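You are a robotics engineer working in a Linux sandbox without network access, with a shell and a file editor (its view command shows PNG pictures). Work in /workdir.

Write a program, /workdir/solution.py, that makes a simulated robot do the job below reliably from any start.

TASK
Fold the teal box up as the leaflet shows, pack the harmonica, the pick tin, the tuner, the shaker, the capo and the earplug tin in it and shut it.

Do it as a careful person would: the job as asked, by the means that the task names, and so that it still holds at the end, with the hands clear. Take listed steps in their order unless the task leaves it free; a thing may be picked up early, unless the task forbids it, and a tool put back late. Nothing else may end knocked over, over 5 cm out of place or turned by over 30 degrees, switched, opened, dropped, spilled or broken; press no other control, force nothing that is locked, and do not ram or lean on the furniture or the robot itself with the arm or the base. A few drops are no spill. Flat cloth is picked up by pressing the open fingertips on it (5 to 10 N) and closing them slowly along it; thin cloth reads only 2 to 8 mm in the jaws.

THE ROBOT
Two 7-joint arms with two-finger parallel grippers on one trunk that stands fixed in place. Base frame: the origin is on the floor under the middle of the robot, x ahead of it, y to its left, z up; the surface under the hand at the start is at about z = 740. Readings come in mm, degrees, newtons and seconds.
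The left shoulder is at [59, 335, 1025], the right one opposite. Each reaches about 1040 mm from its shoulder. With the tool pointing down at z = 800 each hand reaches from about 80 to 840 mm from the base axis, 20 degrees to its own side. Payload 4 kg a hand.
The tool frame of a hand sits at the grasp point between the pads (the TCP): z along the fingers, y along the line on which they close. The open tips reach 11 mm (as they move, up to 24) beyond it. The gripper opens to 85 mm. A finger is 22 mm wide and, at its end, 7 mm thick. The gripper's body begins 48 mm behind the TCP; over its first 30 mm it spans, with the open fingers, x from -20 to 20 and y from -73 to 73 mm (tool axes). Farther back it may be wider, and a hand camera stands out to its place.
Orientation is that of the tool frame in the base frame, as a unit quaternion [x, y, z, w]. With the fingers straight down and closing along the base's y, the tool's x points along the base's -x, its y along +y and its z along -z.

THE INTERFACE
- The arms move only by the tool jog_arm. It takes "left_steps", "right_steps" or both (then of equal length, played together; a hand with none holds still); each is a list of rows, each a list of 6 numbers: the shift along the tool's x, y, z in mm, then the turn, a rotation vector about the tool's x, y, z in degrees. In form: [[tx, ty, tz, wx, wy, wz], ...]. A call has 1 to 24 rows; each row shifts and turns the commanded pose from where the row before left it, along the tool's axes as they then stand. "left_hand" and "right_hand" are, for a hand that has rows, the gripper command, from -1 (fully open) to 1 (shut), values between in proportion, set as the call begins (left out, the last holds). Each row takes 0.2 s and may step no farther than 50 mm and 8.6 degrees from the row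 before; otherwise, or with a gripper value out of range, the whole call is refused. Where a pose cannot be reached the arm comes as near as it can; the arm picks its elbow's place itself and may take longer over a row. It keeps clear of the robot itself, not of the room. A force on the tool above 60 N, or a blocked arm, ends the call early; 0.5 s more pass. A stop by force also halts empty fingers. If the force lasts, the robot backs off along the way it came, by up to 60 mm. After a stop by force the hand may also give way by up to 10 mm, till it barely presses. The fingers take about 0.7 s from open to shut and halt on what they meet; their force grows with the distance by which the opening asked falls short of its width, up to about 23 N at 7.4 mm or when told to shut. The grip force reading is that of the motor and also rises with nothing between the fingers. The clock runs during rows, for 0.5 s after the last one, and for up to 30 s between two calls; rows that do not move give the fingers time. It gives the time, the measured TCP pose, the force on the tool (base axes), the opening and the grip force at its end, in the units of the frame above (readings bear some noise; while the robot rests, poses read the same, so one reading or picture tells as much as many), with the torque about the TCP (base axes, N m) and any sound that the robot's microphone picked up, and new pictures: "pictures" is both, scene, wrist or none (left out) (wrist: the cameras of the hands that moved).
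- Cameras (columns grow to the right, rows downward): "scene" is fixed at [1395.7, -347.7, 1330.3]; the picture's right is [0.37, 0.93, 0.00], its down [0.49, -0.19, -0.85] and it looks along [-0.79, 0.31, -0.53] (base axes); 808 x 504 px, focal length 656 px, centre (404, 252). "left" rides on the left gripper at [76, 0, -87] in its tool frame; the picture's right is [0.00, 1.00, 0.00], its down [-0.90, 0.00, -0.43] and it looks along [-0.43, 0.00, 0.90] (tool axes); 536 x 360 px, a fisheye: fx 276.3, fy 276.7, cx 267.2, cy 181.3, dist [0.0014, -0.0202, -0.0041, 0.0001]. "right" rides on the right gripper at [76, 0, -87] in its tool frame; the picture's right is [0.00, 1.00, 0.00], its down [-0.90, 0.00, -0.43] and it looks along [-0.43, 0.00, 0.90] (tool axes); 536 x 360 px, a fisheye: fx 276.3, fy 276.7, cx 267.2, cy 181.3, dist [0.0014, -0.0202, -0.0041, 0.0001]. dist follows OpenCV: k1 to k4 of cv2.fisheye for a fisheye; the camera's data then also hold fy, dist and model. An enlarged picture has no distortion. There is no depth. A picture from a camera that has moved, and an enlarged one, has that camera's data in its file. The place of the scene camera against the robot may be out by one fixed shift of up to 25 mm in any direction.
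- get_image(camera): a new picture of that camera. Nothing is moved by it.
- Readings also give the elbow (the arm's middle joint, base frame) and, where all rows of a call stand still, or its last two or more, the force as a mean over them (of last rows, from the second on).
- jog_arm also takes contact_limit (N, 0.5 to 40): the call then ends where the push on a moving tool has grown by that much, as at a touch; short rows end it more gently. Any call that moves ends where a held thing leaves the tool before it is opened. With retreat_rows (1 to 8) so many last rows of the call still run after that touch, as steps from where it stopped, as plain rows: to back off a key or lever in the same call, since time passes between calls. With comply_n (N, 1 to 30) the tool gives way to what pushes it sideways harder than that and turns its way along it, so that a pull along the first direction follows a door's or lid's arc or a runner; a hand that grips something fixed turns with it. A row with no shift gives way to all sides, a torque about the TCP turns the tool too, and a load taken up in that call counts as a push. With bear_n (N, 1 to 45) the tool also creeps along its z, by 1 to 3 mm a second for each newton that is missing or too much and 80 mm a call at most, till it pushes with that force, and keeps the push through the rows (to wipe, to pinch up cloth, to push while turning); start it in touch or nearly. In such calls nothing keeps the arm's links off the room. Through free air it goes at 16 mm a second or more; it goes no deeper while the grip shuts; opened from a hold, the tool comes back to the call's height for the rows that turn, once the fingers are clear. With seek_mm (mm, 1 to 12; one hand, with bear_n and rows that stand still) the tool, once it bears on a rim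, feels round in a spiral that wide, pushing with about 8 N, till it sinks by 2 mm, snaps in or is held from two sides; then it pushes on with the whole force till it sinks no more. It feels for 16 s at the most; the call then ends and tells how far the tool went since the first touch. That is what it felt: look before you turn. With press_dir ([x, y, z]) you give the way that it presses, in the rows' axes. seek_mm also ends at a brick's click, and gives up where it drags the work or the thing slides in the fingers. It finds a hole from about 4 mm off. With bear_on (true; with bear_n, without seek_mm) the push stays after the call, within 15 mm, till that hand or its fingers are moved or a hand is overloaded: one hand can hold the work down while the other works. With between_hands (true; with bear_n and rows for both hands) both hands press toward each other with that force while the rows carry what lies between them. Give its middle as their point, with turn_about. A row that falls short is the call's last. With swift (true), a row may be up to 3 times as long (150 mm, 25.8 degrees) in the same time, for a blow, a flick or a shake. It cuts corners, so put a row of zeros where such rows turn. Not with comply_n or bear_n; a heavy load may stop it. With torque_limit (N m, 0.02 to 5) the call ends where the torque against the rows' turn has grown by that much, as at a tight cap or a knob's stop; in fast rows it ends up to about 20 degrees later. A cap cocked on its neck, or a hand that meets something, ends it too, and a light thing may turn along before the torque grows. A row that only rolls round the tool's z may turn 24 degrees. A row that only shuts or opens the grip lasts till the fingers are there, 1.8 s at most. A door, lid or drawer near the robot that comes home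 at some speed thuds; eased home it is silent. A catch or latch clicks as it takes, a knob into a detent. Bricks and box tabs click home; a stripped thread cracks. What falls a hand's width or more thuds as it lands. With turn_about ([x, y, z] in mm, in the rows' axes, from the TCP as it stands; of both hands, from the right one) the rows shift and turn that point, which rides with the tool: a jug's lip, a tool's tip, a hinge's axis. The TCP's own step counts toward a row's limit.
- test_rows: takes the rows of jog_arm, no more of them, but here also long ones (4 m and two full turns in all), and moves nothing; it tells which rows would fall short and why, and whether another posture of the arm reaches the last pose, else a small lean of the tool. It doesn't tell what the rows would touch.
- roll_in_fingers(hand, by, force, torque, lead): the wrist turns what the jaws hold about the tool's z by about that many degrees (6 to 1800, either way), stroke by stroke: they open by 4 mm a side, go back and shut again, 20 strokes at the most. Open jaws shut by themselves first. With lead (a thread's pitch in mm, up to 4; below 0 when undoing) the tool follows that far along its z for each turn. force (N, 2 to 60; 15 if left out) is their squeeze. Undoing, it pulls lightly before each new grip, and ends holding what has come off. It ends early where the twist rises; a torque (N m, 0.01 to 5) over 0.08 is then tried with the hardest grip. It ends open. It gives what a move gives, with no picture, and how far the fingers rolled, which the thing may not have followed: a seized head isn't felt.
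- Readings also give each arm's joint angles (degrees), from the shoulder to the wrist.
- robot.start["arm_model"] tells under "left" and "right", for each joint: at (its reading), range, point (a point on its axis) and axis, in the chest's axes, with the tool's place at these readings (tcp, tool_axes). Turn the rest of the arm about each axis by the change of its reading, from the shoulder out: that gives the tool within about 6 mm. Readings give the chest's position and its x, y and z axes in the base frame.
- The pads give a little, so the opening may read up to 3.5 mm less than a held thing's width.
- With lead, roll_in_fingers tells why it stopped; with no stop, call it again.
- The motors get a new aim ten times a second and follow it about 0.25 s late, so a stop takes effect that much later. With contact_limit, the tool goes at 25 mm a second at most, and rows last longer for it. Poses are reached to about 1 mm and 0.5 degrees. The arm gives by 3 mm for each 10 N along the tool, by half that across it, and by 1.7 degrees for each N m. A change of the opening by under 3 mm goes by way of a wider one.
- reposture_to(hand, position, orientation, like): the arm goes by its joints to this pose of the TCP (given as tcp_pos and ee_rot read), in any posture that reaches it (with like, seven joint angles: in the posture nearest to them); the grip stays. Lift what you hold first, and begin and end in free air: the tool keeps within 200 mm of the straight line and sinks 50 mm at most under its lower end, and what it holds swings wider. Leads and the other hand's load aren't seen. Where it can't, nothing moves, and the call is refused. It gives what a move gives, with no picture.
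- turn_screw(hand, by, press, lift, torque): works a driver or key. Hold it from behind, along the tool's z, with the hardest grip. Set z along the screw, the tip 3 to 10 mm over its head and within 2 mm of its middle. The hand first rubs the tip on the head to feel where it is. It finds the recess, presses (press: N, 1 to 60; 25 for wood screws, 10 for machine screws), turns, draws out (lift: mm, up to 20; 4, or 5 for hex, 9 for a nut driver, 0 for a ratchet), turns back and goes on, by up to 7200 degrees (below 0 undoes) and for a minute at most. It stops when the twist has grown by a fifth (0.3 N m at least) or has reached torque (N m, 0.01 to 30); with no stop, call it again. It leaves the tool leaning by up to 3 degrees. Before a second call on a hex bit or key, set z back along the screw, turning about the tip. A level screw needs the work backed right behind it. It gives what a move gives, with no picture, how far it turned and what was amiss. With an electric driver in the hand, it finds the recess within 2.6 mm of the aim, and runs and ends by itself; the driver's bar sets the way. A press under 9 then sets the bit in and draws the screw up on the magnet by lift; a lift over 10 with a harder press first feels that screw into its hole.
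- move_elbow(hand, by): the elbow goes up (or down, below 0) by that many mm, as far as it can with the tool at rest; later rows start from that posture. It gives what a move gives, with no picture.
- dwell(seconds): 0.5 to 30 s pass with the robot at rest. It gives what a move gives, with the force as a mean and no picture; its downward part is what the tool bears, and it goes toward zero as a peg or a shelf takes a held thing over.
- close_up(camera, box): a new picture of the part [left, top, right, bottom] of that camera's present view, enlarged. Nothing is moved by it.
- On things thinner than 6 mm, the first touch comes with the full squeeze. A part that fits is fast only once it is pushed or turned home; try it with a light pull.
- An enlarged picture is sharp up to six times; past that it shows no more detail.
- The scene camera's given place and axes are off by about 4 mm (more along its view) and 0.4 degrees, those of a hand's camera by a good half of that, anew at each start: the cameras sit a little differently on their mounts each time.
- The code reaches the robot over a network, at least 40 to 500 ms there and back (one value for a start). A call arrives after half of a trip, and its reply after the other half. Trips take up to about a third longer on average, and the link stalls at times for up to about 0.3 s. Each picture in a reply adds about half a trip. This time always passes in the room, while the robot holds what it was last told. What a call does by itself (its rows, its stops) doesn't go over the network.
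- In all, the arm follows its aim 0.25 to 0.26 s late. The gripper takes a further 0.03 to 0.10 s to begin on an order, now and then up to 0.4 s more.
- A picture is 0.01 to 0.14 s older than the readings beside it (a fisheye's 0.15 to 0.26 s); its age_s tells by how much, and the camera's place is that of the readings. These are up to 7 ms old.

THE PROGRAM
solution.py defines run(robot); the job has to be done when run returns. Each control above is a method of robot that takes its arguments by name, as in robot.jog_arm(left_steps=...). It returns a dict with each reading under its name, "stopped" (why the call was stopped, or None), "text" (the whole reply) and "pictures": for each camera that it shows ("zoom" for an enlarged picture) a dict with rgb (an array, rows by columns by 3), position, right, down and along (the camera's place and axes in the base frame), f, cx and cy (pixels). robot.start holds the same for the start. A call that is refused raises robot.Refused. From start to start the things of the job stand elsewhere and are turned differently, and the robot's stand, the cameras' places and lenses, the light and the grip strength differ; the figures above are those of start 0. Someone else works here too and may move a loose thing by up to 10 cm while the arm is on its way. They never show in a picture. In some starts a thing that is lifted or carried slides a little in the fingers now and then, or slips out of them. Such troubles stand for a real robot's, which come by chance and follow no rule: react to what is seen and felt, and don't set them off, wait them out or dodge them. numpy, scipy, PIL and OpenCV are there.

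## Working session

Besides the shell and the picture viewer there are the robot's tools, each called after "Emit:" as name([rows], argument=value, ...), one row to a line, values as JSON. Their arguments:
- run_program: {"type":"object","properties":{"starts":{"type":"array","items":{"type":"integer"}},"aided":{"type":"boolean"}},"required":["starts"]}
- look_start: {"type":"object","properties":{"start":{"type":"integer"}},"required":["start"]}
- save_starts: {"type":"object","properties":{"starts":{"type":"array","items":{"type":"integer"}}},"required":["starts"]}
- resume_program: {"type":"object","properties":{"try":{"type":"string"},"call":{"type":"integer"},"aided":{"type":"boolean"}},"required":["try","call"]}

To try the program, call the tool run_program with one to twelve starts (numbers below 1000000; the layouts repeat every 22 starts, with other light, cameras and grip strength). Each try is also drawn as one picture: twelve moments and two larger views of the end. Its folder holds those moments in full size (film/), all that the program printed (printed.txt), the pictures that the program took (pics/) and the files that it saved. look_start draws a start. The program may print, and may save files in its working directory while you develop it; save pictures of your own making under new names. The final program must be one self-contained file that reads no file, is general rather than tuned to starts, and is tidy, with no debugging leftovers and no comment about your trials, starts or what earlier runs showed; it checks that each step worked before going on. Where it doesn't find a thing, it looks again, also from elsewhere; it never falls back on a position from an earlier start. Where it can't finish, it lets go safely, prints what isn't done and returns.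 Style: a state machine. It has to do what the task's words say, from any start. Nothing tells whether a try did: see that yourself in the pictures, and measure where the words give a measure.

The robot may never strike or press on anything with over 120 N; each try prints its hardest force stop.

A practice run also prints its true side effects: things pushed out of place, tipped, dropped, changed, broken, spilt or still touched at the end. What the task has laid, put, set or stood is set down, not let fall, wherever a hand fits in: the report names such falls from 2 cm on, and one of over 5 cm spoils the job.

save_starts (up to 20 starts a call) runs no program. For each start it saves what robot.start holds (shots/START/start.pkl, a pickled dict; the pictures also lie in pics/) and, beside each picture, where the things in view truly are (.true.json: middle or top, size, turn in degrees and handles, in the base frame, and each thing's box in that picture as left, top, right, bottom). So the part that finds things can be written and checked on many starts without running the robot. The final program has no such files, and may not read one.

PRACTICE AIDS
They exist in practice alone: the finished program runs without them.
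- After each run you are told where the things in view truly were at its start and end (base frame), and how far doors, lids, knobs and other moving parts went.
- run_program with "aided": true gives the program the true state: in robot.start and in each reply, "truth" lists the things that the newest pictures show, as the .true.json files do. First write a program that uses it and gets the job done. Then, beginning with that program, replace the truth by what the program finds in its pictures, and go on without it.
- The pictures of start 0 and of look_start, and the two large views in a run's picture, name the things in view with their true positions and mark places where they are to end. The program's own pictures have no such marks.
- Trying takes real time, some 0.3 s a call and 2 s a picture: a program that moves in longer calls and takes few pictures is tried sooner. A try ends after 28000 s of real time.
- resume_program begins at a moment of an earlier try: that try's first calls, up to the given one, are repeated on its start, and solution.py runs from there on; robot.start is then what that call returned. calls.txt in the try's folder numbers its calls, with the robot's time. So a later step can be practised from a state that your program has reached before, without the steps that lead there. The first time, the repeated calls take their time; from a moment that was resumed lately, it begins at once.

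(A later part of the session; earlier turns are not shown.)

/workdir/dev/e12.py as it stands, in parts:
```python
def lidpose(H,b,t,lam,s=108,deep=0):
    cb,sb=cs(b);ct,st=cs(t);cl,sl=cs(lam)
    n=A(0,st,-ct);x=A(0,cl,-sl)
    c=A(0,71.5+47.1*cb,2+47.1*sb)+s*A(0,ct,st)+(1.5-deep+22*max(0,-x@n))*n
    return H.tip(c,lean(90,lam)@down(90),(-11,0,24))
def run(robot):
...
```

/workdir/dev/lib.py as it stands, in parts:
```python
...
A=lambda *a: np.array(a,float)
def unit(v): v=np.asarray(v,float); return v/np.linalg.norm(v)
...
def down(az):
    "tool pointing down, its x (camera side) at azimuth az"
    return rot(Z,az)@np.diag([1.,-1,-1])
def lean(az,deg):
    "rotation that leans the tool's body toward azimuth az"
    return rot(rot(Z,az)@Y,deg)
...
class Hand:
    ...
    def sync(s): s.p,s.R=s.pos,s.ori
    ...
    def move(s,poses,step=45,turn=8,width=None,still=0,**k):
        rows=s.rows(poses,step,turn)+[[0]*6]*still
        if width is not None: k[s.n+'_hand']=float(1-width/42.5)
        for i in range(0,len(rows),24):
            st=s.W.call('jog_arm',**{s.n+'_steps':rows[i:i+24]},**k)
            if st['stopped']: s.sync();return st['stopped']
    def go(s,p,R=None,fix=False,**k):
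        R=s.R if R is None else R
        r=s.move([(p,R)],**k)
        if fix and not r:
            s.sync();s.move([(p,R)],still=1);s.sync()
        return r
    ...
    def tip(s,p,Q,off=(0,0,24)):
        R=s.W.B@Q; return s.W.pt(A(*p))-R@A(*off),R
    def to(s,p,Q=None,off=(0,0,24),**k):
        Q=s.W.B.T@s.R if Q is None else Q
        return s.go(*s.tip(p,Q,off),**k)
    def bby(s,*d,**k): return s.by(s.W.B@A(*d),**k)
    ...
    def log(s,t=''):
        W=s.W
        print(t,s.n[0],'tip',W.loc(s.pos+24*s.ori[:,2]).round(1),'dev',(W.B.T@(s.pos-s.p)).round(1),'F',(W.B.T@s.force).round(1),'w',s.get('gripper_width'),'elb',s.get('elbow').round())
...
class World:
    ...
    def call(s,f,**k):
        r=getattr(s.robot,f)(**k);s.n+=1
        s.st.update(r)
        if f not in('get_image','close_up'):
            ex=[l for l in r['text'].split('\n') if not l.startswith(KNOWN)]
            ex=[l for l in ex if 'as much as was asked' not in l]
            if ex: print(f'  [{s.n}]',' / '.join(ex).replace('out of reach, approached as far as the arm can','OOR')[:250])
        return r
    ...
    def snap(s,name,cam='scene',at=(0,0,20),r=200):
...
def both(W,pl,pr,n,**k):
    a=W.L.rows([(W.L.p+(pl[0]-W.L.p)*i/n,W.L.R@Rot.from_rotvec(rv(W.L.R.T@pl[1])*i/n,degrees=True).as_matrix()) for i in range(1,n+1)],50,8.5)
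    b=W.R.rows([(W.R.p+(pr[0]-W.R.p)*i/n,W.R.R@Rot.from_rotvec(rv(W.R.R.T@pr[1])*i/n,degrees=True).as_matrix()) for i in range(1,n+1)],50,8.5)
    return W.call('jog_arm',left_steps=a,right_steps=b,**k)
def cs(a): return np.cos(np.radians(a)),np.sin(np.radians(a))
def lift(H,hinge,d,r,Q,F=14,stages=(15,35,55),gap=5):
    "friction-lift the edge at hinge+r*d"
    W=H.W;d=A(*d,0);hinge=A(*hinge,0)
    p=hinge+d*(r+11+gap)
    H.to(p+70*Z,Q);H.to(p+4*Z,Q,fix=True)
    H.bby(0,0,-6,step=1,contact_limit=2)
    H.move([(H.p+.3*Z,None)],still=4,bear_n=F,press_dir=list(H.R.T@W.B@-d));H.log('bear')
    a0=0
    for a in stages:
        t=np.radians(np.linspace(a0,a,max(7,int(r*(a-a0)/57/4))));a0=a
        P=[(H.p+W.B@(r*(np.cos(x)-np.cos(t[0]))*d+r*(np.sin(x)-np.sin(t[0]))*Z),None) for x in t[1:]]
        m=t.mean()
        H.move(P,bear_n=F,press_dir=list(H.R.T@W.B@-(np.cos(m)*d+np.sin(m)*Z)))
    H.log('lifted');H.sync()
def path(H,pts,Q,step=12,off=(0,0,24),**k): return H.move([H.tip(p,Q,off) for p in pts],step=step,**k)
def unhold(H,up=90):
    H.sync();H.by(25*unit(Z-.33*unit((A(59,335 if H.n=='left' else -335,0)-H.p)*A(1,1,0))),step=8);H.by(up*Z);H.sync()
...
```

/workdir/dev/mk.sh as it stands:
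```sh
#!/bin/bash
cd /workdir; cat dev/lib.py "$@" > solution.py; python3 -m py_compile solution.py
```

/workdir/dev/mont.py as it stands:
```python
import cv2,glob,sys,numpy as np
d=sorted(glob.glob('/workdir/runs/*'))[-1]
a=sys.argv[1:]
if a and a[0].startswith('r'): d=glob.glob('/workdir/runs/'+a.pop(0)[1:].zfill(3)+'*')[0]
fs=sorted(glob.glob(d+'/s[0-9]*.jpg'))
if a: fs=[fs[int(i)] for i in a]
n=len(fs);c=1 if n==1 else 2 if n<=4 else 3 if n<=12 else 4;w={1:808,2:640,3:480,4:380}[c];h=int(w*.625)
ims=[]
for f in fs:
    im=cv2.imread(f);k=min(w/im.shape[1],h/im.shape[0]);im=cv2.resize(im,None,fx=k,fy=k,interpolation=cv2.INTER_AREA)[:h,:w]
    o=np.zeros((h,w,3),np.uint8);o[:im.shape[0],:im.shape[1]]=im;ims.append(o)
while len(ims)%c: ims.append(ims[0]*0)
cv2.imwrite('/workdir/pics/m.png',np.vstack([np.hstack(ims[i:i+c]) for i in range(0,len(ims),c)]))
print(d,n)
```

Emit:
resume_program(try="021_start19", call=237, aided=true)

```text
start 19: the program ran to its end; ended at 443 s after 37 calls; force stops 0; side effects: fan box roll is still touched; picture: runs/022_start19/film.png
truly, at the start (base frame, mm): teal box middle [569.0, -30.0, 741.0], turned -14.0 degrees; harmonica middle [315.0, -121.0, 750.0], turned -10.0 degrees; teal box inside top [569.0, -28.0, 743.0], turned -14.0 degrees; pick tin middle [335.0, 191.0, 748.0], turned 82.0 degrees; tuner middle [329.0, 73.0, 751.0], turned -8.0 degrees; shaker middle [753.0, -117.0, 750.0], turned 168.0 degrees; capo middle [846.0, -171.0, 749.0], turned -92.0 degrees; earplug tin middle [778.0, -187.0, 749.0], turned 123.0 degrees; teal box left lid wing middle [507.0, 179.0, 741.0], turned to 0.0 degrees (shut 90.0, open 0.0); leaflet middle [565.0, 384.0, 873.0], turned 0.0 degrees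; teal box inner wall middle [533.0, -174.0, 741.0], turned to 0.0 degrees (shut 90.0, open 0.0); teal box wall top middle [540.0, -148.0, 741.0], turned to -0.0 degrees (shut 90.0, open 0.0); teal box left back ear middle [475.0, 91.0, 741.0], turned to 0.0 degrees (shut 90.0, open 0.0); teal box lid middle [613.0, 150.0, 741.0], turned to -0.0 degrees (shut 90.0, open 0.0); teal box front wall middle [546.0, -122.0, 741.0], turned to -0.0 degrees (shut 90.0, open 0.0); teal box lid flap middle [634.0, 233.0, 741.0], turned to 0.0 degrees (shut 90.0, open 0.0)
truly, at the end (base frame, mm): teal box middle [540.0, -60.0, 742.0], turned -6.0 degrees; harmonica middle [315.0, -121.0, 750.0], turned -10.0 degrees; teal box inside top [540.0, -59.0, 744.0], turned -6.0 degrees; pick tin middle [335.0, 191.0, 748.0], turned 82.0 degrees; tuner middle [329.0, 73.0, 751.0], turned -8.0 degrees; shaker middle [753.0, -117.0, 750.0], turned 168.0 degrees; capo middle [846.0, -171.0, 749.0], turned -92.0 degrees; earplug tin middle [778.0, -187.0, 749.0], turned 123.0 degrees; teal box wall top middle [533.0, -129.0, 788.0], turned to 90.0 degrees (shut 90.0, open 0.0); teal box front wall middle [533.0, -132.0, 765.0], turned to 89.4 degrees (shut 90.0, open 0.0); teal box inner wall middle [533.0, -125.0, 765.0], turned to 89.2 degrees (shut 90.0, open 0.0); teal box right front ear middle [600.0, -135.0, 765.0], turned to 89.6 degrees (shut 90.0, open 0.0); teal box left side middle [443.0, -51.0, 766.0], turned to 89.2 degrees (shut 90.0, open 0.0); teal box right side middle [636.0, -70.0, 766.0], turned to 89.2 degrees (shut 90.0, open 0.0); teal box left back ear middle [476.0, 17.0, 766.0], turned to 83.0 degrees (shut 90.0, open 0.0); teal box right back ear middle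 [617.0, 4.0, 766.0], turned to 82.2 degrees (shut 90.0, open 0.0)
truly, parts that move: teal box left lid wing turns from 90 (shut) to 0 (open) degrees: 0 at the start, 0 to 172 on the way, 101.8 at the end; teal box inner wall turns from 90 (shut) to 0 (open) degrees: 0 at the start, 0 to 108 on the way, 89.2 at the end; teal box wall top turns from 90 (shut) to 0 (open) degrees: -0 at the start, -0 to 90.3 on the way, 90 at the end; teal box left back ear turns from 90 (shut) to 0 (open) degrees: 0 at the start, -1.1 to 150.1 on the way, 83 at the end; teal box lid turns from 90 (shut) to 0 (open) degrees: -0 at the start, -0 to 41.5 on the way, 41.5 at the end; teal box front wall turns from 90 (shut) to 0 (open) degrees: -0 at the start, -0 to 90.6 on the way, 89.4 at the end; teal box lid flap turns from 90 (shut) to 0 (open) degrees: 0 at the start, 0 to 172 on the way, 101.6 at the end; teal box back wall turns from 90 (shut) to 0 (open) degrees: 0.2 at the start, -0.7 to 0.2 on the way, -0.1 at the end
hold r tip [ -2.6 -77.3  46.7] dev [0. 0. 0.] F [ 0.5 -0.1 20. ] w 0.0 elb [ 322. -267. 1348.]
bear l tip [ -0.4 263.7   0. ] dev [ 0.6 -5.2 -0.5] F [-0.9  5.  -0.2] w 0.1 elb [ 347.  203. 1302.]
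lifted l tip [ -0.4 201.2 126.2] dev [  0.7 -14.5  -2.6] F [0.2 1.6 1.3] w 0.1 elb [ 289.  186. 1350.]
#18 lift [540.0, -61.0, 743.0] -6.0 1 {'wt': 90.1, 'lf': 101.6, 'fw': 89.4, 'iw': 89.1, 'rfe': 89.6, 'l': 41.5, 'rlw': 101.8, 'llw': 101.8}
 l tip [  0.3  97.5 156.8] dev [ 0.3 -0.8 -0.5] F [0.1 0.1 0.1] w 0.1 elb [ 274.  145. 1333.]
#20 85 [540.0, -61.0, 742.0] -6.0 0 {'wt': 90.0, 'fw': 89.4, 'iw': 89.1, 'rfe': 89.6, 'ls': 89.2, 'rs': 89.2, 'rbe': 82.2, 'lbe': 83.0}
 l tip [  0.1   0.5 111.3] dev [ 0.1 -0.5 -1.3] F [-0.7 -0.1 -0.1] w 0.1 elb [ 297.  141. 1316.]
#22 143 [540.0, -61.0, 742.0] -6.0 0 {'wt': 90.0, 'fw': 89.4, 'iw': 89.1, 'rfe': 89.6, 'ls': 89.2, 'rs': 89.2, 'rbe': 82.2, 'lbe': 83.0}
 l tip [ -0.2 -12.2  86.7] dev [-0.2 -0.5 -1. ] F [ 0.2  0.3 -1.2] w 0.1 elb [ 308.  135. 1306.]
#24 158 [540.0, -61.0, 742.0] -6.0 0 {'wt': 90.0, 'fw': 89.4, 'iw': 89.1, 'rfe': 89.6, 'rs': 89.2, 'ls': 89.2, 'lbe': 83.0, 'rbe': 82.2}
 l tip [  0.3 -17.9  70.8] dev [ 0.2 -0.6 -0.1] F [-0.2  0.2  0.2] w 0.1 elb [ 308.  130. 1295.]
#26 168 [540.0, -61.0, 742.0] -6.0 0 {'wt': 90.0, 'fw': 89.4, 'iw': 89.1, 'rfe': 89.6, 'rs': 89.2, 'ls': 89.2, 'rbe': 82.2, 'lbe': 83.0}
 l tip [  0.8 -24.2  60.4] dev [ 0.7 -0.8 -0.5] F [-0.5 -0.8  1.1] w 0.1 elb [ 312.  125. 1292.]
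#28 175 [540.0, -61.0, 742.0] -6.0 0 {'wt': 90.0, 'fw': 89.4, 'iw': 89.1, 'rfe': 89.6, 'rs': 89.2, 'ls': 89.2, 'rbe': 82.2, 'lbe': 83.0}
 l tip [  0.2 -26.4  53.4] dev [ 0.1 -0.4 -0. ] F [-0.6  0.6 -0.1] w 0.1 elb [ 313.  123. 1289.]
#30 180 [540.0, -61.0, 742.0] -6.0 0 {'wt': 90.0, 'fw': 89.4, 'iw': 89.1, 'rfe': 89.6, 'rs': 89.2, 'ls': 89.2, 'rbe': 82.2, 'lbe': 83.0}
 l tip [ -0.4 -26.2  47.7] dev [-0.5 -0.2  0.3] F [1.3 0.4 0.4] w 0.1 elb [ 313.  121. 1285.]
#32 press [540.0, -61.0, 742.0] -6.0 0 {'wt': 90.0, 'fw': 89.4, 'iw': 89.1, 'rfe': 89.6, 'ls': 89.2, 'rs': 89.2, 'lbe': 83.0, 'rbe': 82.2}
#35 rel [540.0, -60.0, 742.0] -6.0 0 {'wt': 90.0, 'fw': 89.4, 'iw': 89.2, 'rfe': 89.6, 'rs': 89.2, 'ls': 89.2, 'rbe': 82.2, 'lbe': 83.0}
#37 rel [540.0, -60.0, 742.0] -6.0 0 {'wt': 90.0, 'fw': 89.4, 'iw': 89.2, 'rfe': 89.6, 'ls': 89.2, 'rs': 89.2, 'lbe': 83.0, 'rbe': 82.2}
```

```bash
cd /workdir && python3 dev/mont.py
```

```text
/workdir/runs/022_start19 10
```

View /workdir/pics/m.png

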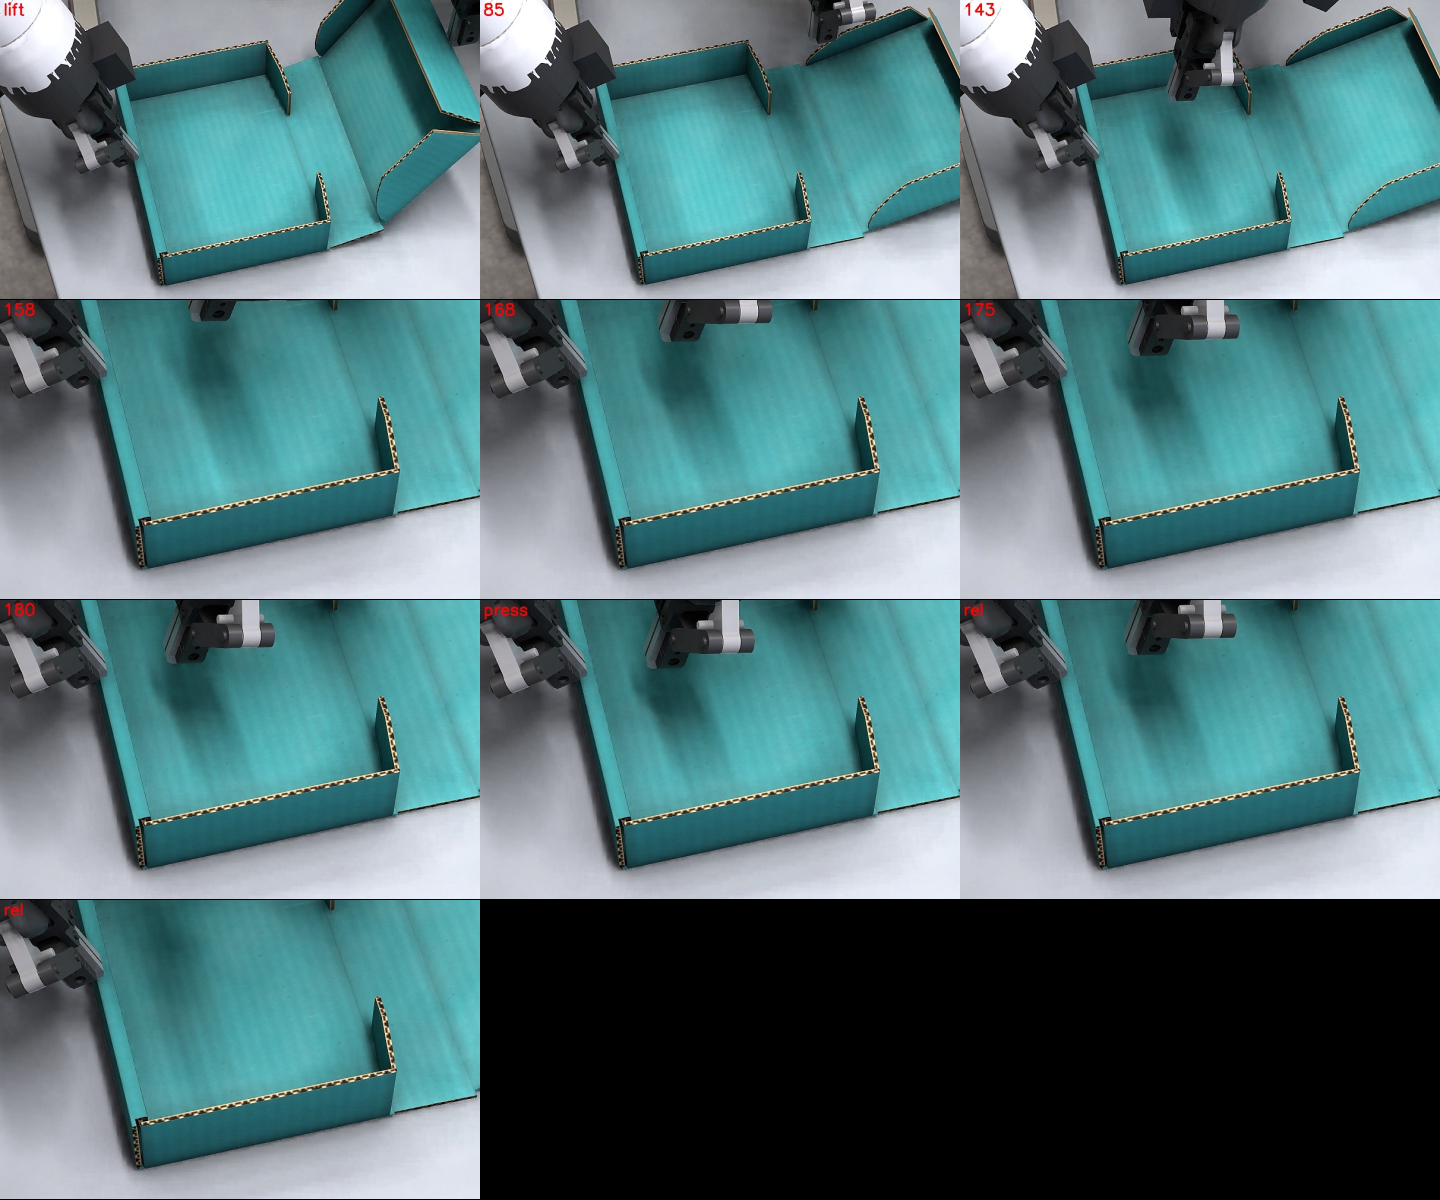

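```bash
cd /workdir && python3 - <<'E'
s=open('dev/e12.py').read().split('def run')[0]
s+='''def run(robot):
    W=World(robot);L,R=W.L,W.R
    sn=lambda n:W.snap(n,at=(0,100,60),r=200)
    lift(L,(0,118.6),(0,1),134.5,down(90),F=6,stages=(8,25,48));sn('lift')
    for seg in ([(0,65,110,10),(0,75,70,25),(0,80,35,30)],[(25,85,38,30),(50,95,41,25)],[(75,118,44,20),(90,135,48,15)],[(90,140,95,15)]):
        L.move([lidpose(L,b,t,lam,s) for b,t,s,lam in seg],step=10,turn=5);L.log();sn(str(seg[-1][1]))
    sn=lambda n:W.snap(n,at=(30,20,40),r=150)
    for b,t,s in ((90,155,100),(90,166,104),(90,175,107),(90,180,110)):
        L.go(*lidpose(L,b,t,15,s),step=4,contact_limit=25);L.log();sn(str(t))
    L.go(*lidpose(L,90,180,15,110,deep=8),step=2);L.log();sn('press')
    W.call('dwell',seconds=6)
    L.bby(0,0,16,step=2);sn('rel')
    L.bby(0,0,80,step=10);sn('rel')
'''
open('dev/e13.py','w').write(s)
E
dev/mk.sh dev/e13.py; sed -n 244,250p runs/022_start19/calls.txt
```

```text
244 398.9 s jog_arm
245 401.2 s jog_arm
246 402.1 s jog_arm
247 403.1 s jog_arm
248 404.2 s jog_arm
249 406.2 s jog_arm
250 407.8 s jog_arm
```

Emit:
resume_program(try="022_start19", call=246, aided=true)

```text
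start 19: the program ran to its end; ended at 448 s after 33 calls; force stops 0; side effects: fan box front is still touched; fan box roll is still touched; picture: runs/023_start19/film.png
truly, at the start (base frame, mm): teal box middle [569.0, -30.0, 741.0], turned -14.0 degrees; harmonica middle [315.0, -121.0, 750.0], turned -10.0 degrees; teal box inside top [569.0, -28.0, 743.0], turned -14.0 degrees; pick tin middle [335.0, 191.0, 748.0], turned 82.0 degrees; tuner middle [329.0, 73.0, 751.0], turned -8.0 degrees; shaker middle [753.0, -117.0, 750.0], turned 168.0 degrees; capo middle [846.0, -171.0, 749.0], turned -92.0 degrees; earplug tin middle [778.0, -187.0, 749.0], turned 123.0 degrees; teal box left lid wing middle [507.0, 179.0, 741.0], turned to 0.0 degrees (shut 90.0, open 0.0); leaflet middle [565.0, 384.0, 873.0], turned 0.0 degrees; teal box inner wall middle [533.0, -174.0, 741.0], turned to 0.0 degrees (shut 90.0, open 0.0); teal box wall top middle [540.0, -148.0, 741.0], turned to -0.0 degrees (shut 90.0, open 0.0); teal box left back ear middle [475.0, 91.0, 741.0], turned to 0.0 degrees (shut 90.0, open 0.0); teal box lid middle [613.0, 150.0, 741.0], turned to -0.0 degrees (shut 90.0, open 0.0); teal box front wall middle [546.0, -122.0, 741.0], turned to -0.0 degrees (shut 90.0, open 0.0); teal box lid flap middle [634.0, 233.0, 741.0], turned to 0.0 degrees (shut 90.0, open 0.0)
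truly, at the end (base frame, mm): teal box middle [543.0, -65.0, 741.0], turned -7.0 degrees; harmonica middle [315.0, -121.0, 750.0], turned -10.0 degrees; teal box inside top [543.0, -63.0, 743.0], turned -7.0 degrees; pick tin middle [335.0, 191.0, 748.0], turned 82.0 degrees; tuner middle [329.0, 73.0, 751.0], turned -8.0 degrees; shaker middle [753.0, -117.0, 750.0], turned 168.0 degrees; capo middle [846.0, -171.0, 749.0], turned -92.0 degrees; earplug tin middle [778.0, -187.0, 749.0], turned 123.0 degrees; teal box wall top middle [534.0, -132.0, 788.0], turned to 89.9 degrees (shut 90.0, open 0.0); teal box front wall middle [534.0, -136.0, 765.0], turned to 90.5 degrees (shut 90.0, open 0.0); teal box inner wall middle [534.0, -128.0, 765.0], turned to 89.3 degrees (shut 90.0, open 0.0); teal box lid flap middle [549.0, -17.0, 897.0], turned to 101.3 degrees (shut 90.0, open 0.0); teal box right front ear middle [601.0, -141.0, 765.0], turned to 90.0 degrees (shut 90.0, open 0.0); teal box lid middle [553.0, 18.0, 842.0], turned to 54.9 degrees (shut 90.0, open 0.0); teal box left side middle [447.0, -53.0, 765.0], turned to 89.5 degrees (shut 90.0, open 0.0); teal box right side middle [638.0, -77.0, 765.0], turned to 89.5 degrees (shut 90.0, open 0.0)
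truly, parts that move: teal box left lid wing turns from 90 (shut) to 0 (open) degrees: 0 at the start, 0 to 101.8 on the way, 101.6 at the end; teal box inner wall turns from 90 (shut) to 0 (open) degrees: 0 at the start, 0 to 89.3 on the way, 89.3 at the end; teal box wall top turns from 90 (shut) to 0 (open) degrees: -0 at the start, -0 to 90.1 on the way, 89.9 at the end; teal box left back ear turns from 90 (shut) to 0 (open) degrees: 0 at the start, 0 to 83 on the way, 83 at the end; teal box lid turns from 90 (shut) to 0 (open) degrees: -0 at the start, -0 to 92.7 on the way, 54.9 at the end; teal box front wall turns from 90 (shut) to 0 (open) degrees: -0 at the start, -0 to 90.5 on the way, 90.5 at the end; teal box lid flap turns from 90 (shut) to 0 (open) degrees: 0 at the start, 0 to 101.6 on the way, 101.3 at the end; teal box back wall turns from 90 (shut) to 0 (open) degrees: -0.1 at the start, -0.1 to 82.4 on the way, 82.2 at the end
540.0, -61.0, 741.0] -6.0 0 {'wt': 90.1, 'lf': 101.6, 'fw': 89.4, 'iw': 89.1, 'rfe': 89.6, 'l': 39.1, 'rlw': 101.8, 'llw': 101.8}
 l tip [ -0.1 135.3  30.2] dev [-0.1 -0.4 -0.5] F [-0.   4.   0.4] w 0.1 elb [ 374.  280. 1299.]
#12 80 [542.0, -66.0, 741.0] -7.0 0 {'l': 62.3, 'wt': 89.9, 'fw': 90.5, 'iw': 89.2, 'bw': 7.5, 'lf': 101.5, 'rfe': 90.0, 'llw': 101.7}
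 l tip [ -0.6 107.8  73. ] dev [-0.6 -1.8 -1.5] F [0.1 1.1 0. ] w 0.1 elb [ 340.  242. 1324.]
#14 95 [542.0, -65.0, 742.0] -7.0 0 {'l': 64.9, 'wt': 89.9, 'fw': 90.5, 'iw': 89.2, 'bw': 39.6, 'lf': 101.5, 'rfe': 90.0, 'llw': 101.7}
 l tip [-0.8 46.  81.4] dev [-0.7 -3.2  0.2] F [-0.2  0.8  1.5] w 0.1 elb [ 315.  161. 1314.]
#16 135 [542.0, -65.0, 741.0] -7.0 0 {'wt': 89.9, 'l': 58.8, 'fw': 90.5, 'iw': 89.2, 'lf': 101.4, 'bw': 82.2, 'rfe': 90.0, 'llw': 101.7}
 l tip [ -0.5   8.3 107.5] dev [-0.4 -2.1 -0.9] F [0.8 0.5 1.2] w 0.1 elb [ 301.  147. 1315.]
#18 140 [542.0, -65.0, 741.0] -7.0 0 {'wt': 89.9, 'l': 58.1, 'fw': 90.5, 'iw': 89.2, 'lf': 101.4, 'rfe': 90.0, 'llw': 101.6, 'rlw': 101.7}
 l tip [-0.9 -9.9 88.7] dev [-0.8 -2.1 -1.2] F [0.9 0.4 1. ] w 0.1 elb [ 306.  133. 1303.]
#20 155 [542.0, -65.0, 741.0] -7.0 0 {'wt': 89.9, 'lf': 101.4, 'l': 65.1, 'fw': 90.5, 'iw': 89.2, 'rfe': 90.0, 'llw': 101.6, 'rlw': 101.7}
 l tip [ -0.8 -21.2  72.9] dev [-0.7 -2.9 -0.3] F [-0.1  0.7  1.1] w 0.1 elb [ 310.  125. 1291.]
#22 166 [542.0, -65.0, 741.0] -7.0 0 {'wt': 89.9, 'lf': 101.4, 'l': 75.8, 'fw': 90.5, 'iw': 89.2, 'rfe': 90.0, 'llw': 101.6, 'rlw': 101.7}
 l tip [ -0.9 -26.7  60. ] dev [-0.8 -2.8 -0.9] F [0.6 1.1 2. ] w 0.1 elb [ 314.  120. 1288.]
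#24 175 [542.0, -65.0, 741.0] -7.0 0 {'wt': 89.9, 'l': 84.8, 'lf': 101.4, 'fw': 90.5, 'iw': 89.3, 'rfe': 90.0, 'llw': 101.6, 'rlw': 101.7}
 l tip [ -0.9 -30.   53.1] dev [-0.8 -2.1 -0.3] F [0.4 0.1 2.4] w 0.1 elb [ 315.  116. 1281.]
#26 180 [542.0, -65.0, 741.0] -7.0 0 {'wt': 89.9, 'l': 89.2, 'fw': 90.5, 'lf': 101.4, 'iw': 89.3, 'rfe': 90.0, 'llw': 101.6, 'rlw': 101.7}
 l tip [ -1.  -30.9  47.2] dev [-0.9 -3.   1.8] F [-1.8  1.6  5.1] w 0.1 elb [ 318.  116. 1277.]
#28 press [542.0, -65.0, 741.0] -7.0 0 {'wt': 89.9, 'l': 92.7, 'fw': 90.5, 'iw': 89.3, 'lf': 101.4, 'rfe': 90.0, 'llw': 101.6, 'rlw': 101.7}
#31 rel [543.0, -65.0, 741.0] -7.0 0 {'wt': 89.9, 'lf': 101.4, 'l': 86.8, 'fw': 90.5, 'iw': 89.3, 'rfe': 90.0, 'llw': 101.6, 'rlw': 101.6}
#33 rel [543.0, -65.0, 741.0] -7.0 0 {'wt': 89.9, 'fw': 90.5, 'iw': 89.3, 'lf': 101.3, 'rfe': 90.0, 'l': 54.9, 'ls': 89.5, 'rs': 89.5}
```

```bash
cd /workdir && python3 dev/mont.py
```

```text
/workdir/runs/023_start19 12
```

View /workdir/pics/m.png

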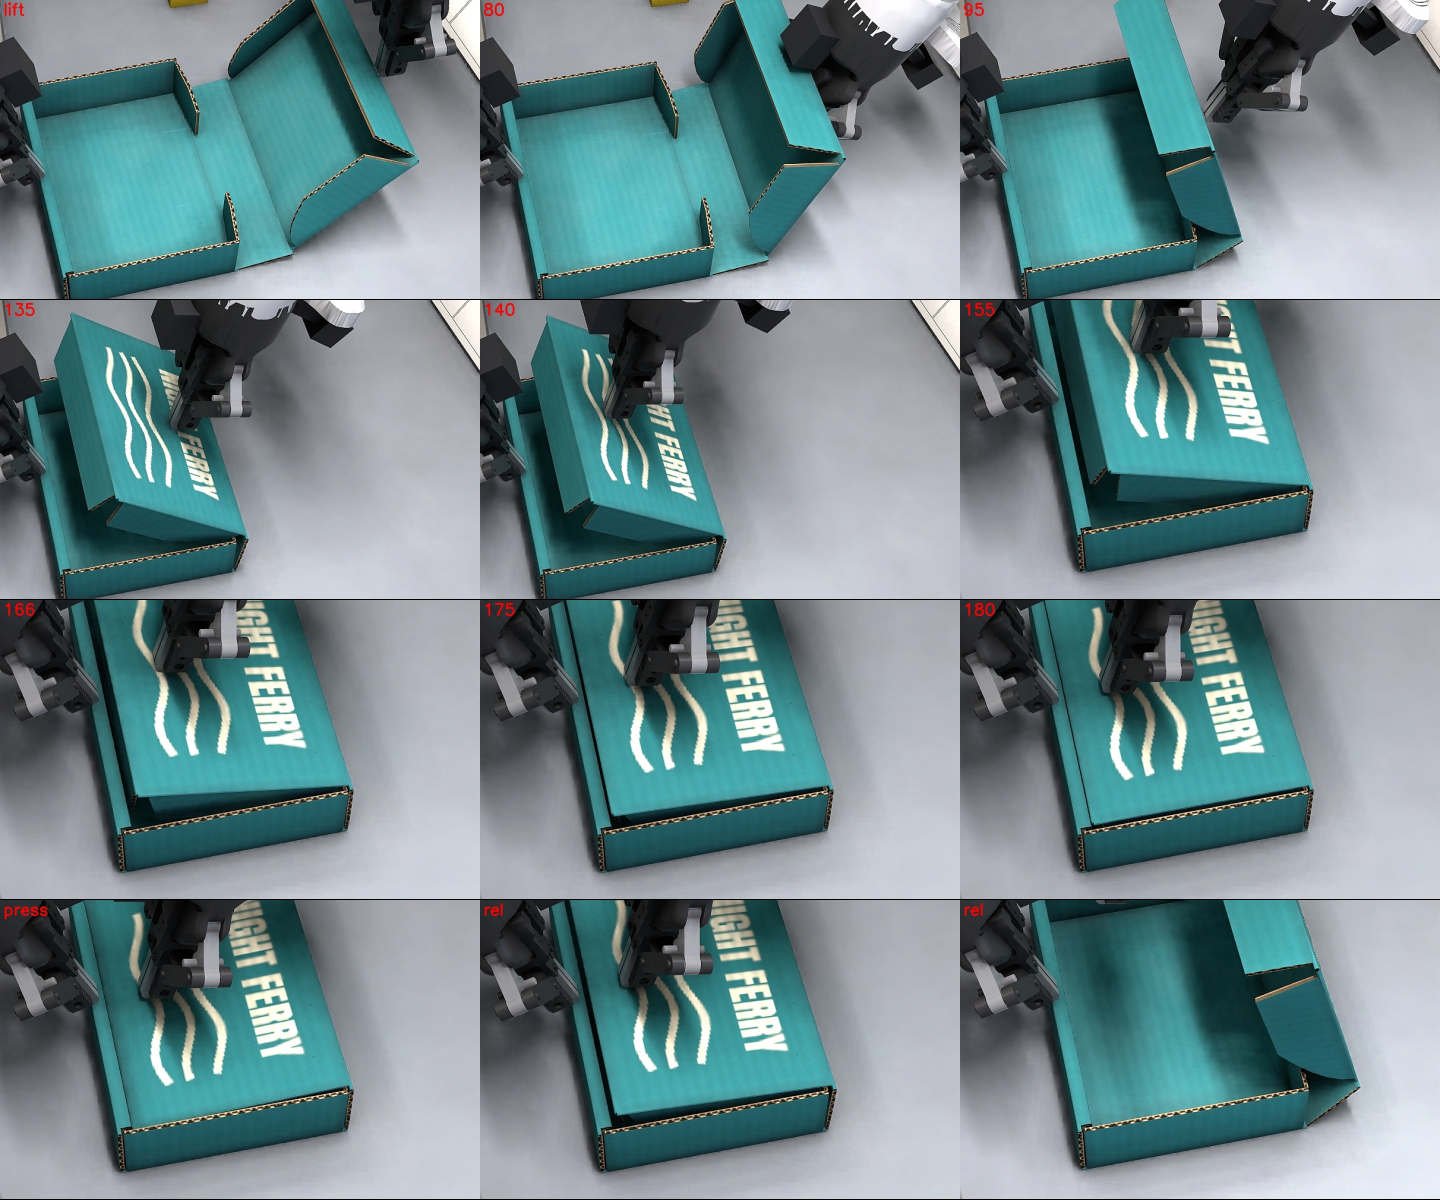

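```bash
cd /workdir
python3 - <<'E'
s=open('dev/e12.py').read().split('def run')[0]
s+='''def wing(H,hinge,d,r,Q,Q2,shift=(0,0,0)):
    W=H.W;sn=lambda n:W.snap(n,at=(*hinge,20),r=130)
    lift(H,hinge,d,r,Q,F=13,stages=(20,50))
    d=A(*d,0);h=A(*hinge,0)
    H.bby(*(30*d+8*Z),step=15);H.sync()
    path(H,[h+(r+14)*d+7*Z,h+30*d+8*Z,h+10*d+22*Z],Q,step=15)
    h=h+shift
    path(H,[h-8*d+24*Z,h-22*d+18*Z]+[h-24*d+5*Z]*18+[h-20*d+25*Z],Q2,step=25,turn=8.5)
    path(H,[h-0*d+32*Z,h+20*d+32*Z,h+20*d+80*Z],Q2,step=15);sn('rel')
def run(robot):
    W=World(robot);L,R=W.L,W.R
    wing(L,(-91.9,190),(-1,0),38.8,down(0),lean(180,20)@down(0),(0,10,0))
    L.to((-110,280,100),down(-45));L.to((0,300,90),down(-90))
    sn=lambda n:W.snap(n,at=(0,250,20),r=130);Q=down(-90)
    lift(L,(0,251.6),(0,1),38.4,Q,F=15,stages=(20,50));L.bby(0,30,8,step=15);L.sync()
    path(L,[(0,304,7),(0,282,8),(0,262,22),(0,255,24)],Q,step=12,still=8);sn('110');L.log()
    path(L,[(0,290,24),(0,290,80)],Q,step=20);sn('rel')
    L.to((110,280,100),down(-45));L.to((150,200,90),down(0))
    wing(L,(91.9,195),(1,0),38.8,down(0),down(0),(0,15,0))
    L.to((120,260,110),down(30));unhold(R,80)
    R.to((0,-60,110),lean(-90,20)@down(-45));W.snap('pre')
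    QH=lean(-90,20)@down(-90);R.to((0,-76,58),QH,fix=True)
    d=unit(-Z+.33*unit((A(59,-335,0)-R.p)*A(1,1,0)))
    R.move([],still=6,bear_n=25,bear_on=True,press_dir=list(R.R.T@d));R.sync();R.log('hold')
    L.to((0,272,110),down(90))
    sn=lambda n:W.snap(n,at=(0,100,60),r=200)
    lift(L,(0,118.6),(0,1),134.5,down(90),F=9,stages=(8,25,52),gap=22);sn('lift')
    for seg in ([(0,55,125,0),(0,70,120,10),(0,78,90,22),(0,80,35,30)],[(25,85,38,30),(50,95,41,25),(75,118,44,20),(90,135,48,20)],[(90,145,70,20),(90,158,80,20)]):
        L.move([lidpose(L,b,t,lam,s) for b,t,s,lam in seg],step=10,turn=5);L.log();sn(str(seg[-1][1]))
'''
open('dev/e14.py','w').write(s)
E
dev/mk.sh dev/e14.py
```

```text
(no output)
```

Emit:
resume_program(try="021_start19", call=185, aided=true)

```text
start 19: the program ran to its end; ended at 401 s after 65 calls; force stops 0; side effects: fan box front is still touched; fan box roll is still touched; picture: runs/024_start19/film.png
truly, at the start (base frame, mm): teal box middle [569.0, -30.0, 741.0], turned -14.0 degrees; harmonica middle [315.0, -121.0, 750.0], turned -10.0 degrees; teal box inside top [569.0, -28.0, 743.0], turned -14.0 degrees; pick tin middle [335.0, 191.0, 748.0], turned 82.0 degrees; tuner middle [329.0, 73.0, 751.0], turned -8.0 degrees; shaker middle [753.0, -117.0, 750.0], turned 168.0 degrees; capo middle [846.0, -171.0, 749.0], turned -92.0 degrees; earplug tin middle [778.0, -187.0, 749.0], turned 123.0 degrees; teal box left lid wing middle [507.0, 179.0, 741.0], turned to 0.0 degrees (shut 90.0, open 0.0); leaflet middle [565.0, 384.0, 873.0], turned 0.0 degrees; teal box inner wall middle [533.0, -174.0, 741.0], turned to 0.0 degrees (shut 90.0, open 0.0); teal box wall top middle [540.0, -148.0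, 741.0], turned to -0.0 degrees (shut 90.0, open 0.0); teal box left back ear middle [475.0, 91.0, 741.0], turned to 0.0 degrees (shut 90.0, open 0.0); teal box lid middle [613.0, 150.0, 741.0], turned to -0.0 degrees (shut 90.0, open 0.0); teal box front wall middle [546.0, -122.0, 741.0], turned to -0.0 degrees (shut 90.0, open 0.0); teal box lid flap middle [634.0, 233.0, 741.0], turned to 0.0 degrees (shut 90.0, open 0.0)
truly, at the end (base frame, mm): teal box middle [541.0, -60.0, 742.0], turned -5.0 degrees; harmonica middle [315.0, -121.0, 750.0], turned -10.0 degrees; teal box inside top [541.0, -58.0, 744.0], turned -5.0 degrees; pick tin middle [335.0, 191.0, 748.0], turned 82.0 degrees; tuner middle [329.0, 73.0, 751.0], turned -8.0 degrees; shaker middle [753.0, -117.0, 750.0], turned 168.0 degrees; capo middle [846.0, -171.0, 749.0], turned -92.0 degrees; earplug tin middle [778.0, -187.0, 749.0], turned 123.0 degrees; teal box wall top middle [534.0, -129.0, 788.0], turned to 90.1 degrees (shut 90.0, open 0.0); teal box front wall middle [534.0, -132.0, 765.0], turned to 89.4 degrees (shut 90.0, open 0.0); teal box inner wall middle [534.0, -124.0, 765.0], turned to 89.0 degrees (shut 90.0, open 0.0); teal box right front ear middle [601.0, -135.0, 765.0], turned to 89.6 degrees (shut 90.0, open 0.0); teal box left back ear middle [477.0, 18.0, 767.0], turned to 83.0 degrees (shut 90.0, open 0.0); teal box right back ear middle [618.0, 5.0, 767.0], turned to 82.2 degrees (shut 90.0, open 0.0); teal box left side middle [444.0, -51.0, 766.0], turned to 89.2 degrees (shut 90.0, open 0.0); teal box right side middle [637.0, -69.0, 766.0], turned to 89.2 degrees (shut 90.0, open 0.0)
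truly, parts that move: teal box left lid wing turns from 90 (shut) to 0 (open) degrees: 0 at the start, 0 to 129.9 on the way, 90 at the end; teal box inner wall turns from 90 (shut) to 0 (open) degrees: 0 at the start, 0 to 108 on the way, 89 at the end; teal box wall top turns from 90 (shut) to 0 (open) degrees: -0 at the start, -0 to 90.3 on the way, 90.1 at the end; teal box left back ear turns from 90 (shut) to 0 (open) degrees: 0 at the start, -1.1 to 150.1 on the way, 83 at the end; teal box lid turns from 90 (shut) to 0 (open) degrees: -0 at the start, -1.7 to 0.2 on the way, -0.5 at the end; teal box front wall turns from 90 (shut) to 0 (open) degrees: -0 at the start, -0 to 90.6 on the way, 89.4 at the end; teal box lid flap turns from 90 (shut) to 0 (open) degrees: 0 at the start, 0 to 97.2 on the way, 17.9 at the end; teal box back wall turns from 90 (shut) to 0 (open) degrees: 0.2 at the start, -0.7 to 0.2 on the way, -0.6 at the end
bear l tip [-141.6  189.1    0. ] dev [ 6.  -0.3 -0.3] F [-13.8  -0.7   4.5] w 0.0 elb [ 293.  202. 1353.]
lifted l tip [-124.2  189.5   31.2] dev [9.6 0.1 1.2] F [-12.4   1.5   8.6] w 0.0 elb [ 280.  210. 1366.]
#13 rel [545.0, -60.0, 742.0] -6.0 0 {'llw': 90.1, 'lbe': 83.1, 'rbe': 82.3, 'ls': 89.2}
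bear l tip [  0.2 300.6   0.5] dev [ 0.1 -5.2  0.1] F [-1.5 14.8  2.4] w 0.0 elb [ 380.  324. 1301.]
lifted l tip [ -0.  281.4  33.4] dev [ -0.1 -10.5   3.6] F [-4.3 10.1  9.9] w 0.0 elb [ 366.  323. 1319.]
#25 110 [543.0, -62.0, 742.0] -6.0 0 {'lf': 97.2, 'llw': 90.1, 'lbe': 83.1, 'rbe': 82.3}
 l tip [  1.6 261.5  21.3] dev [ 0.   4.2 -2.7] F [ 0.9  5.6 -1.9] w 0.0 elb [ 371.  307. 1307.]
#27 rel [543.0, -62.0, 742.0] -6.0 0 {'lf': 51.0, 'llw': 90.1, 'lbe': 83.1, 'rbe': 82.3}
bear l tip [139.8 196.2   2.3] dev [-6.6  1.6  2. ] F [11.8  1.2 -0.9] w 0.0 elb [ 423.  210. 1205.]
lifted l tip [117.2 196.   31.3] dev [-15.2   1.3   1.3] F [6.  1.3 3.3] w 0.0 elb [ 405.  212. 1237.]
#41 rel [541.0, -61.0, 742.0] -6.0 0 {'rlw': 96.7, 'llw': 90.1, 'lf': 51.0, 'lbe': 83.1, 'rbe': 82.3, 'ls': 89.2}
#46 pre [540.0, -60.0, 742.0] -6.0 0 {'wt': 90.1, 'iw': 89.0, 'fw': 89.4, 'rfe': 89.6, 'rlw': 96.7, 'rs': 89.2, 'ls': 89.2, 'lf': 51.0}
hold r tip [ -2.7 -78.2  46.6] dev [0. 0. 0.] F [-0.8 -0.6 23.8] w 0.0 elb [ 321. -270. 1346.]
bear l tip [ -0.1 268.4   3.5] dev [ -0.  -18.    0.1] F [-0.3  0.4  2.5] w 0.0 elb [ 351.  198. 1302.]
lifted l tip [ -0.2 122.1  65.8] dev [  -0.1 -112.6  -43.6] F [-0.4  0.6  1.4] w 0.0 elb [ 297.  131. 1310.]
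#59 lift [540.0, -60.0, 742.0] -5.0 1 {'wt': 90.1, 'fw': 89.4, 'iw': 89.0, 'rfe': 89.6, 'rbe': 82.2, 'lbe': 83.0}
 l tip [  0.6 134.9  31.2] dev [ 0.5 -0.8  0.5] F [ 1.   0.1 -0.6] w 0.0 elb [ 369.  278. 1302.]
#61 80 [540.0, -60.0, 742.0] -5.0 1 {'wt': 90.1, 'fw': 89.4, 'iw': 89.0, 'rfe': 89.6, 'llw': 90.0, 'rlw': 96.7}
 l tip [-0.1 47.9 79.9] dev [-0.1 -0.9 -0.5] F [ 0.3 -0.5  0.2] w 0.0 elb [ 318.  180. 1323.]
#63 135 [540.0, -60.0, 742.0] -5.0 1 {'wt': 90.1, 'fw': 89.4, 'iw': 89.0, 'rfe': 89.6, 'lbe': 83.0, 'rbe': 82.2, 'ls': 89.2}
 l tip [-0.1  7.4 76.6] dev [-0.2 -0.7 -0.1] F [-0.1  0.2 -1.5] w 0.0 elb [ 316.  160. 1312.]
#65 158 [541.0, -60.0, 742.0] -5.0 1 {'wt': 90.1, 'fw': 89.4, 'iw': 89.0, 'rfe': 89.6, 'lbe': 83.0, 'rbe': 82.2, 'ls': 89.2, 'rs': 89.2}
```

```bash
cd /workdir && python3 dev/mont.py
```

```text
/workdir/runs/024_start19 9
```

View /workdir/pics/m.png

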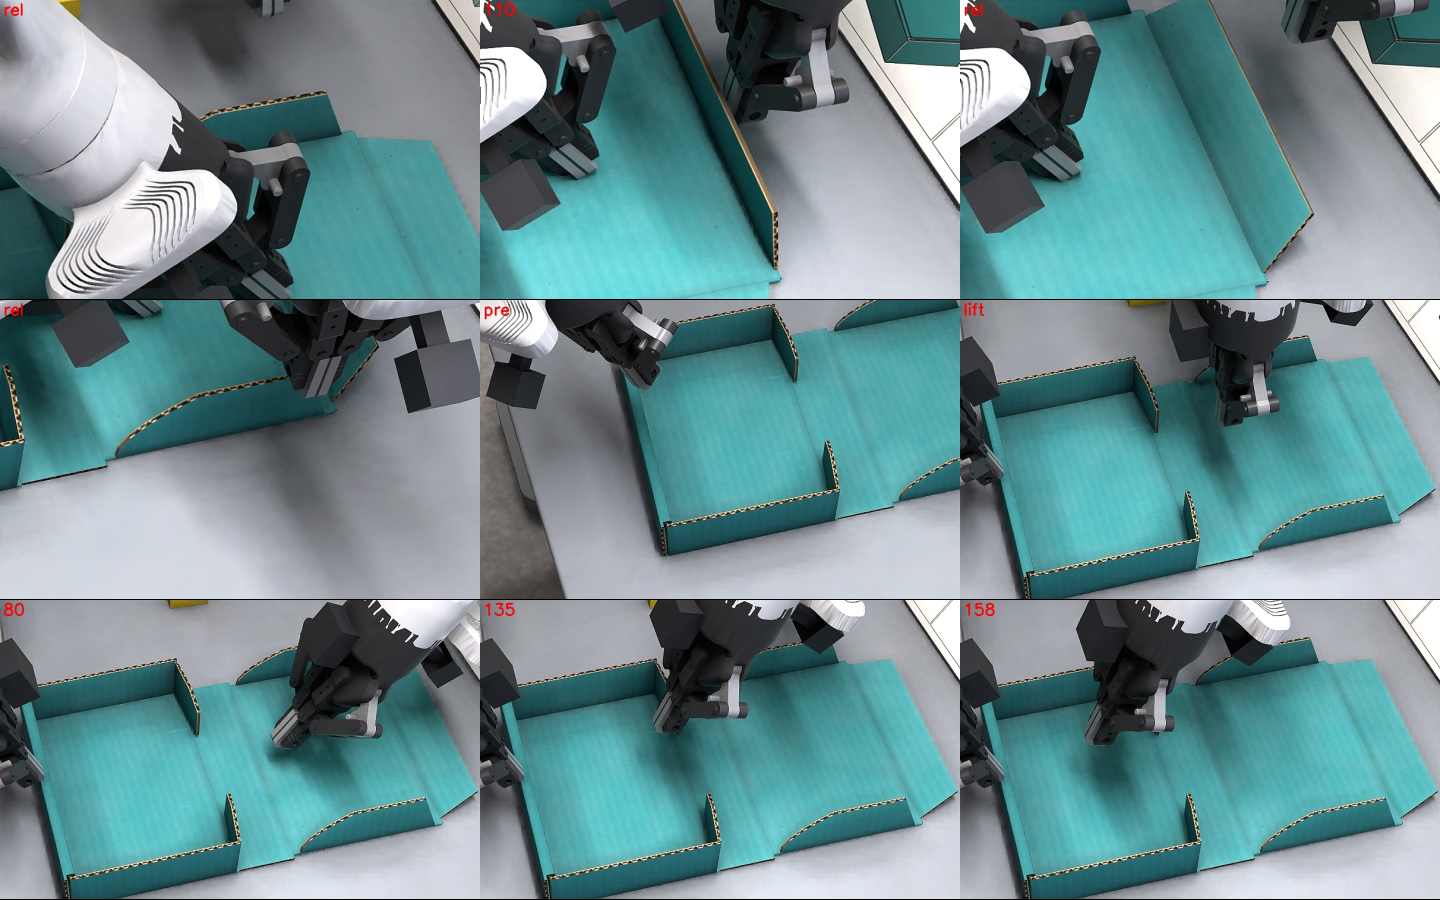

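```bash
cd /workdir && python3 - <<'E'
s=open('dev/lib.py').read()
s=s.replace("F=14,stages=(15,35,55),gap=5):","F=14,stages=(15,35,55),gap=5,out=0):").replace("    H.to(p+70*Z,Q);H.to(p+4*Z,Q,fix=True)","    H.to(p+70*Z+out*d,Q)\n    if out: H.to(p+5*Z+out*d,Q)\n    H.to(p+4*Z,Q,fix=True,step=10 if out else 45)")
open('dev/lib.py','w').write(s)
s=open('dev/e12.py').read().split('def run')[0]
s+='''def run(robot):
    W=World(robot);L,R=W.L,W.R
    sn=lambda n:W.snap(n,at=(0,100,60),r=200)
    lift(L,(0,118.6),(0,1),134.5,down(90),F=10,stages=(8,25,52),gap=5,out=28);sn('lift')
    for seg in ([(0,55,125,0),(0,70,120,10),(0,78,90,22),(0,80,35,30)],[(25,85,38,30),(50,95,41,25),(75,118,44,20),(90,135,48,20)]):
        L.move([lidpose(L,b,t,lam,s) for b,t,s,lam in seg],step=10,turn=5);L.log();sn(str(seg[-1][1]))
    sn=lambda n:W.snap(n,at=(30,0,60),r=150)
    Q=lean(-90,30)@down(-90);off=(-11,0,24)
    R.sync();R.bby(-4,-8,18,step=6);R.sync();R.to((0,-110,90),Q,off);sn('Roff')
    L.move([lidpose(L,b,t,lam,s) for b,t,s,lam in [(90,145,62,20),(90,158,75,20)]],step=6,turn=5);L.log();sn('158')
    path(R,[(0,-90,88),(0,-72,82)],Q,off=off,step=6);R.log();sn('push')
    path(R,[(0,-56,73)],Q,off=off,step=4);R.log();L.log();sn('push2')
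    both(W,lidpose(L,90,169,20,78),R.tip((0,-60,64),Q,off),6);R.log();L.log();sn('in')
    R.bby(0,-40,10)
    L.go(*lidpose(L,90,180,20,82),step=4);L.log();sn('180')
    L.go(*lidpose(L,90,180,20,84,deep=8),step=2);L.log();sn('press')
    W.call('dwell',seconds=6)
    L.bby(0,0,16,step=2)
    L.bby(0,0,80,step=20);sn('rel')
    W.call('dwell',seconds=6);W.snap('end',at=(0,50,40),r=150)
'''
open('dev/e15.py','w').write(s)
E
dev/mk.sh dev/e15.py
```

```text
(no output)
```

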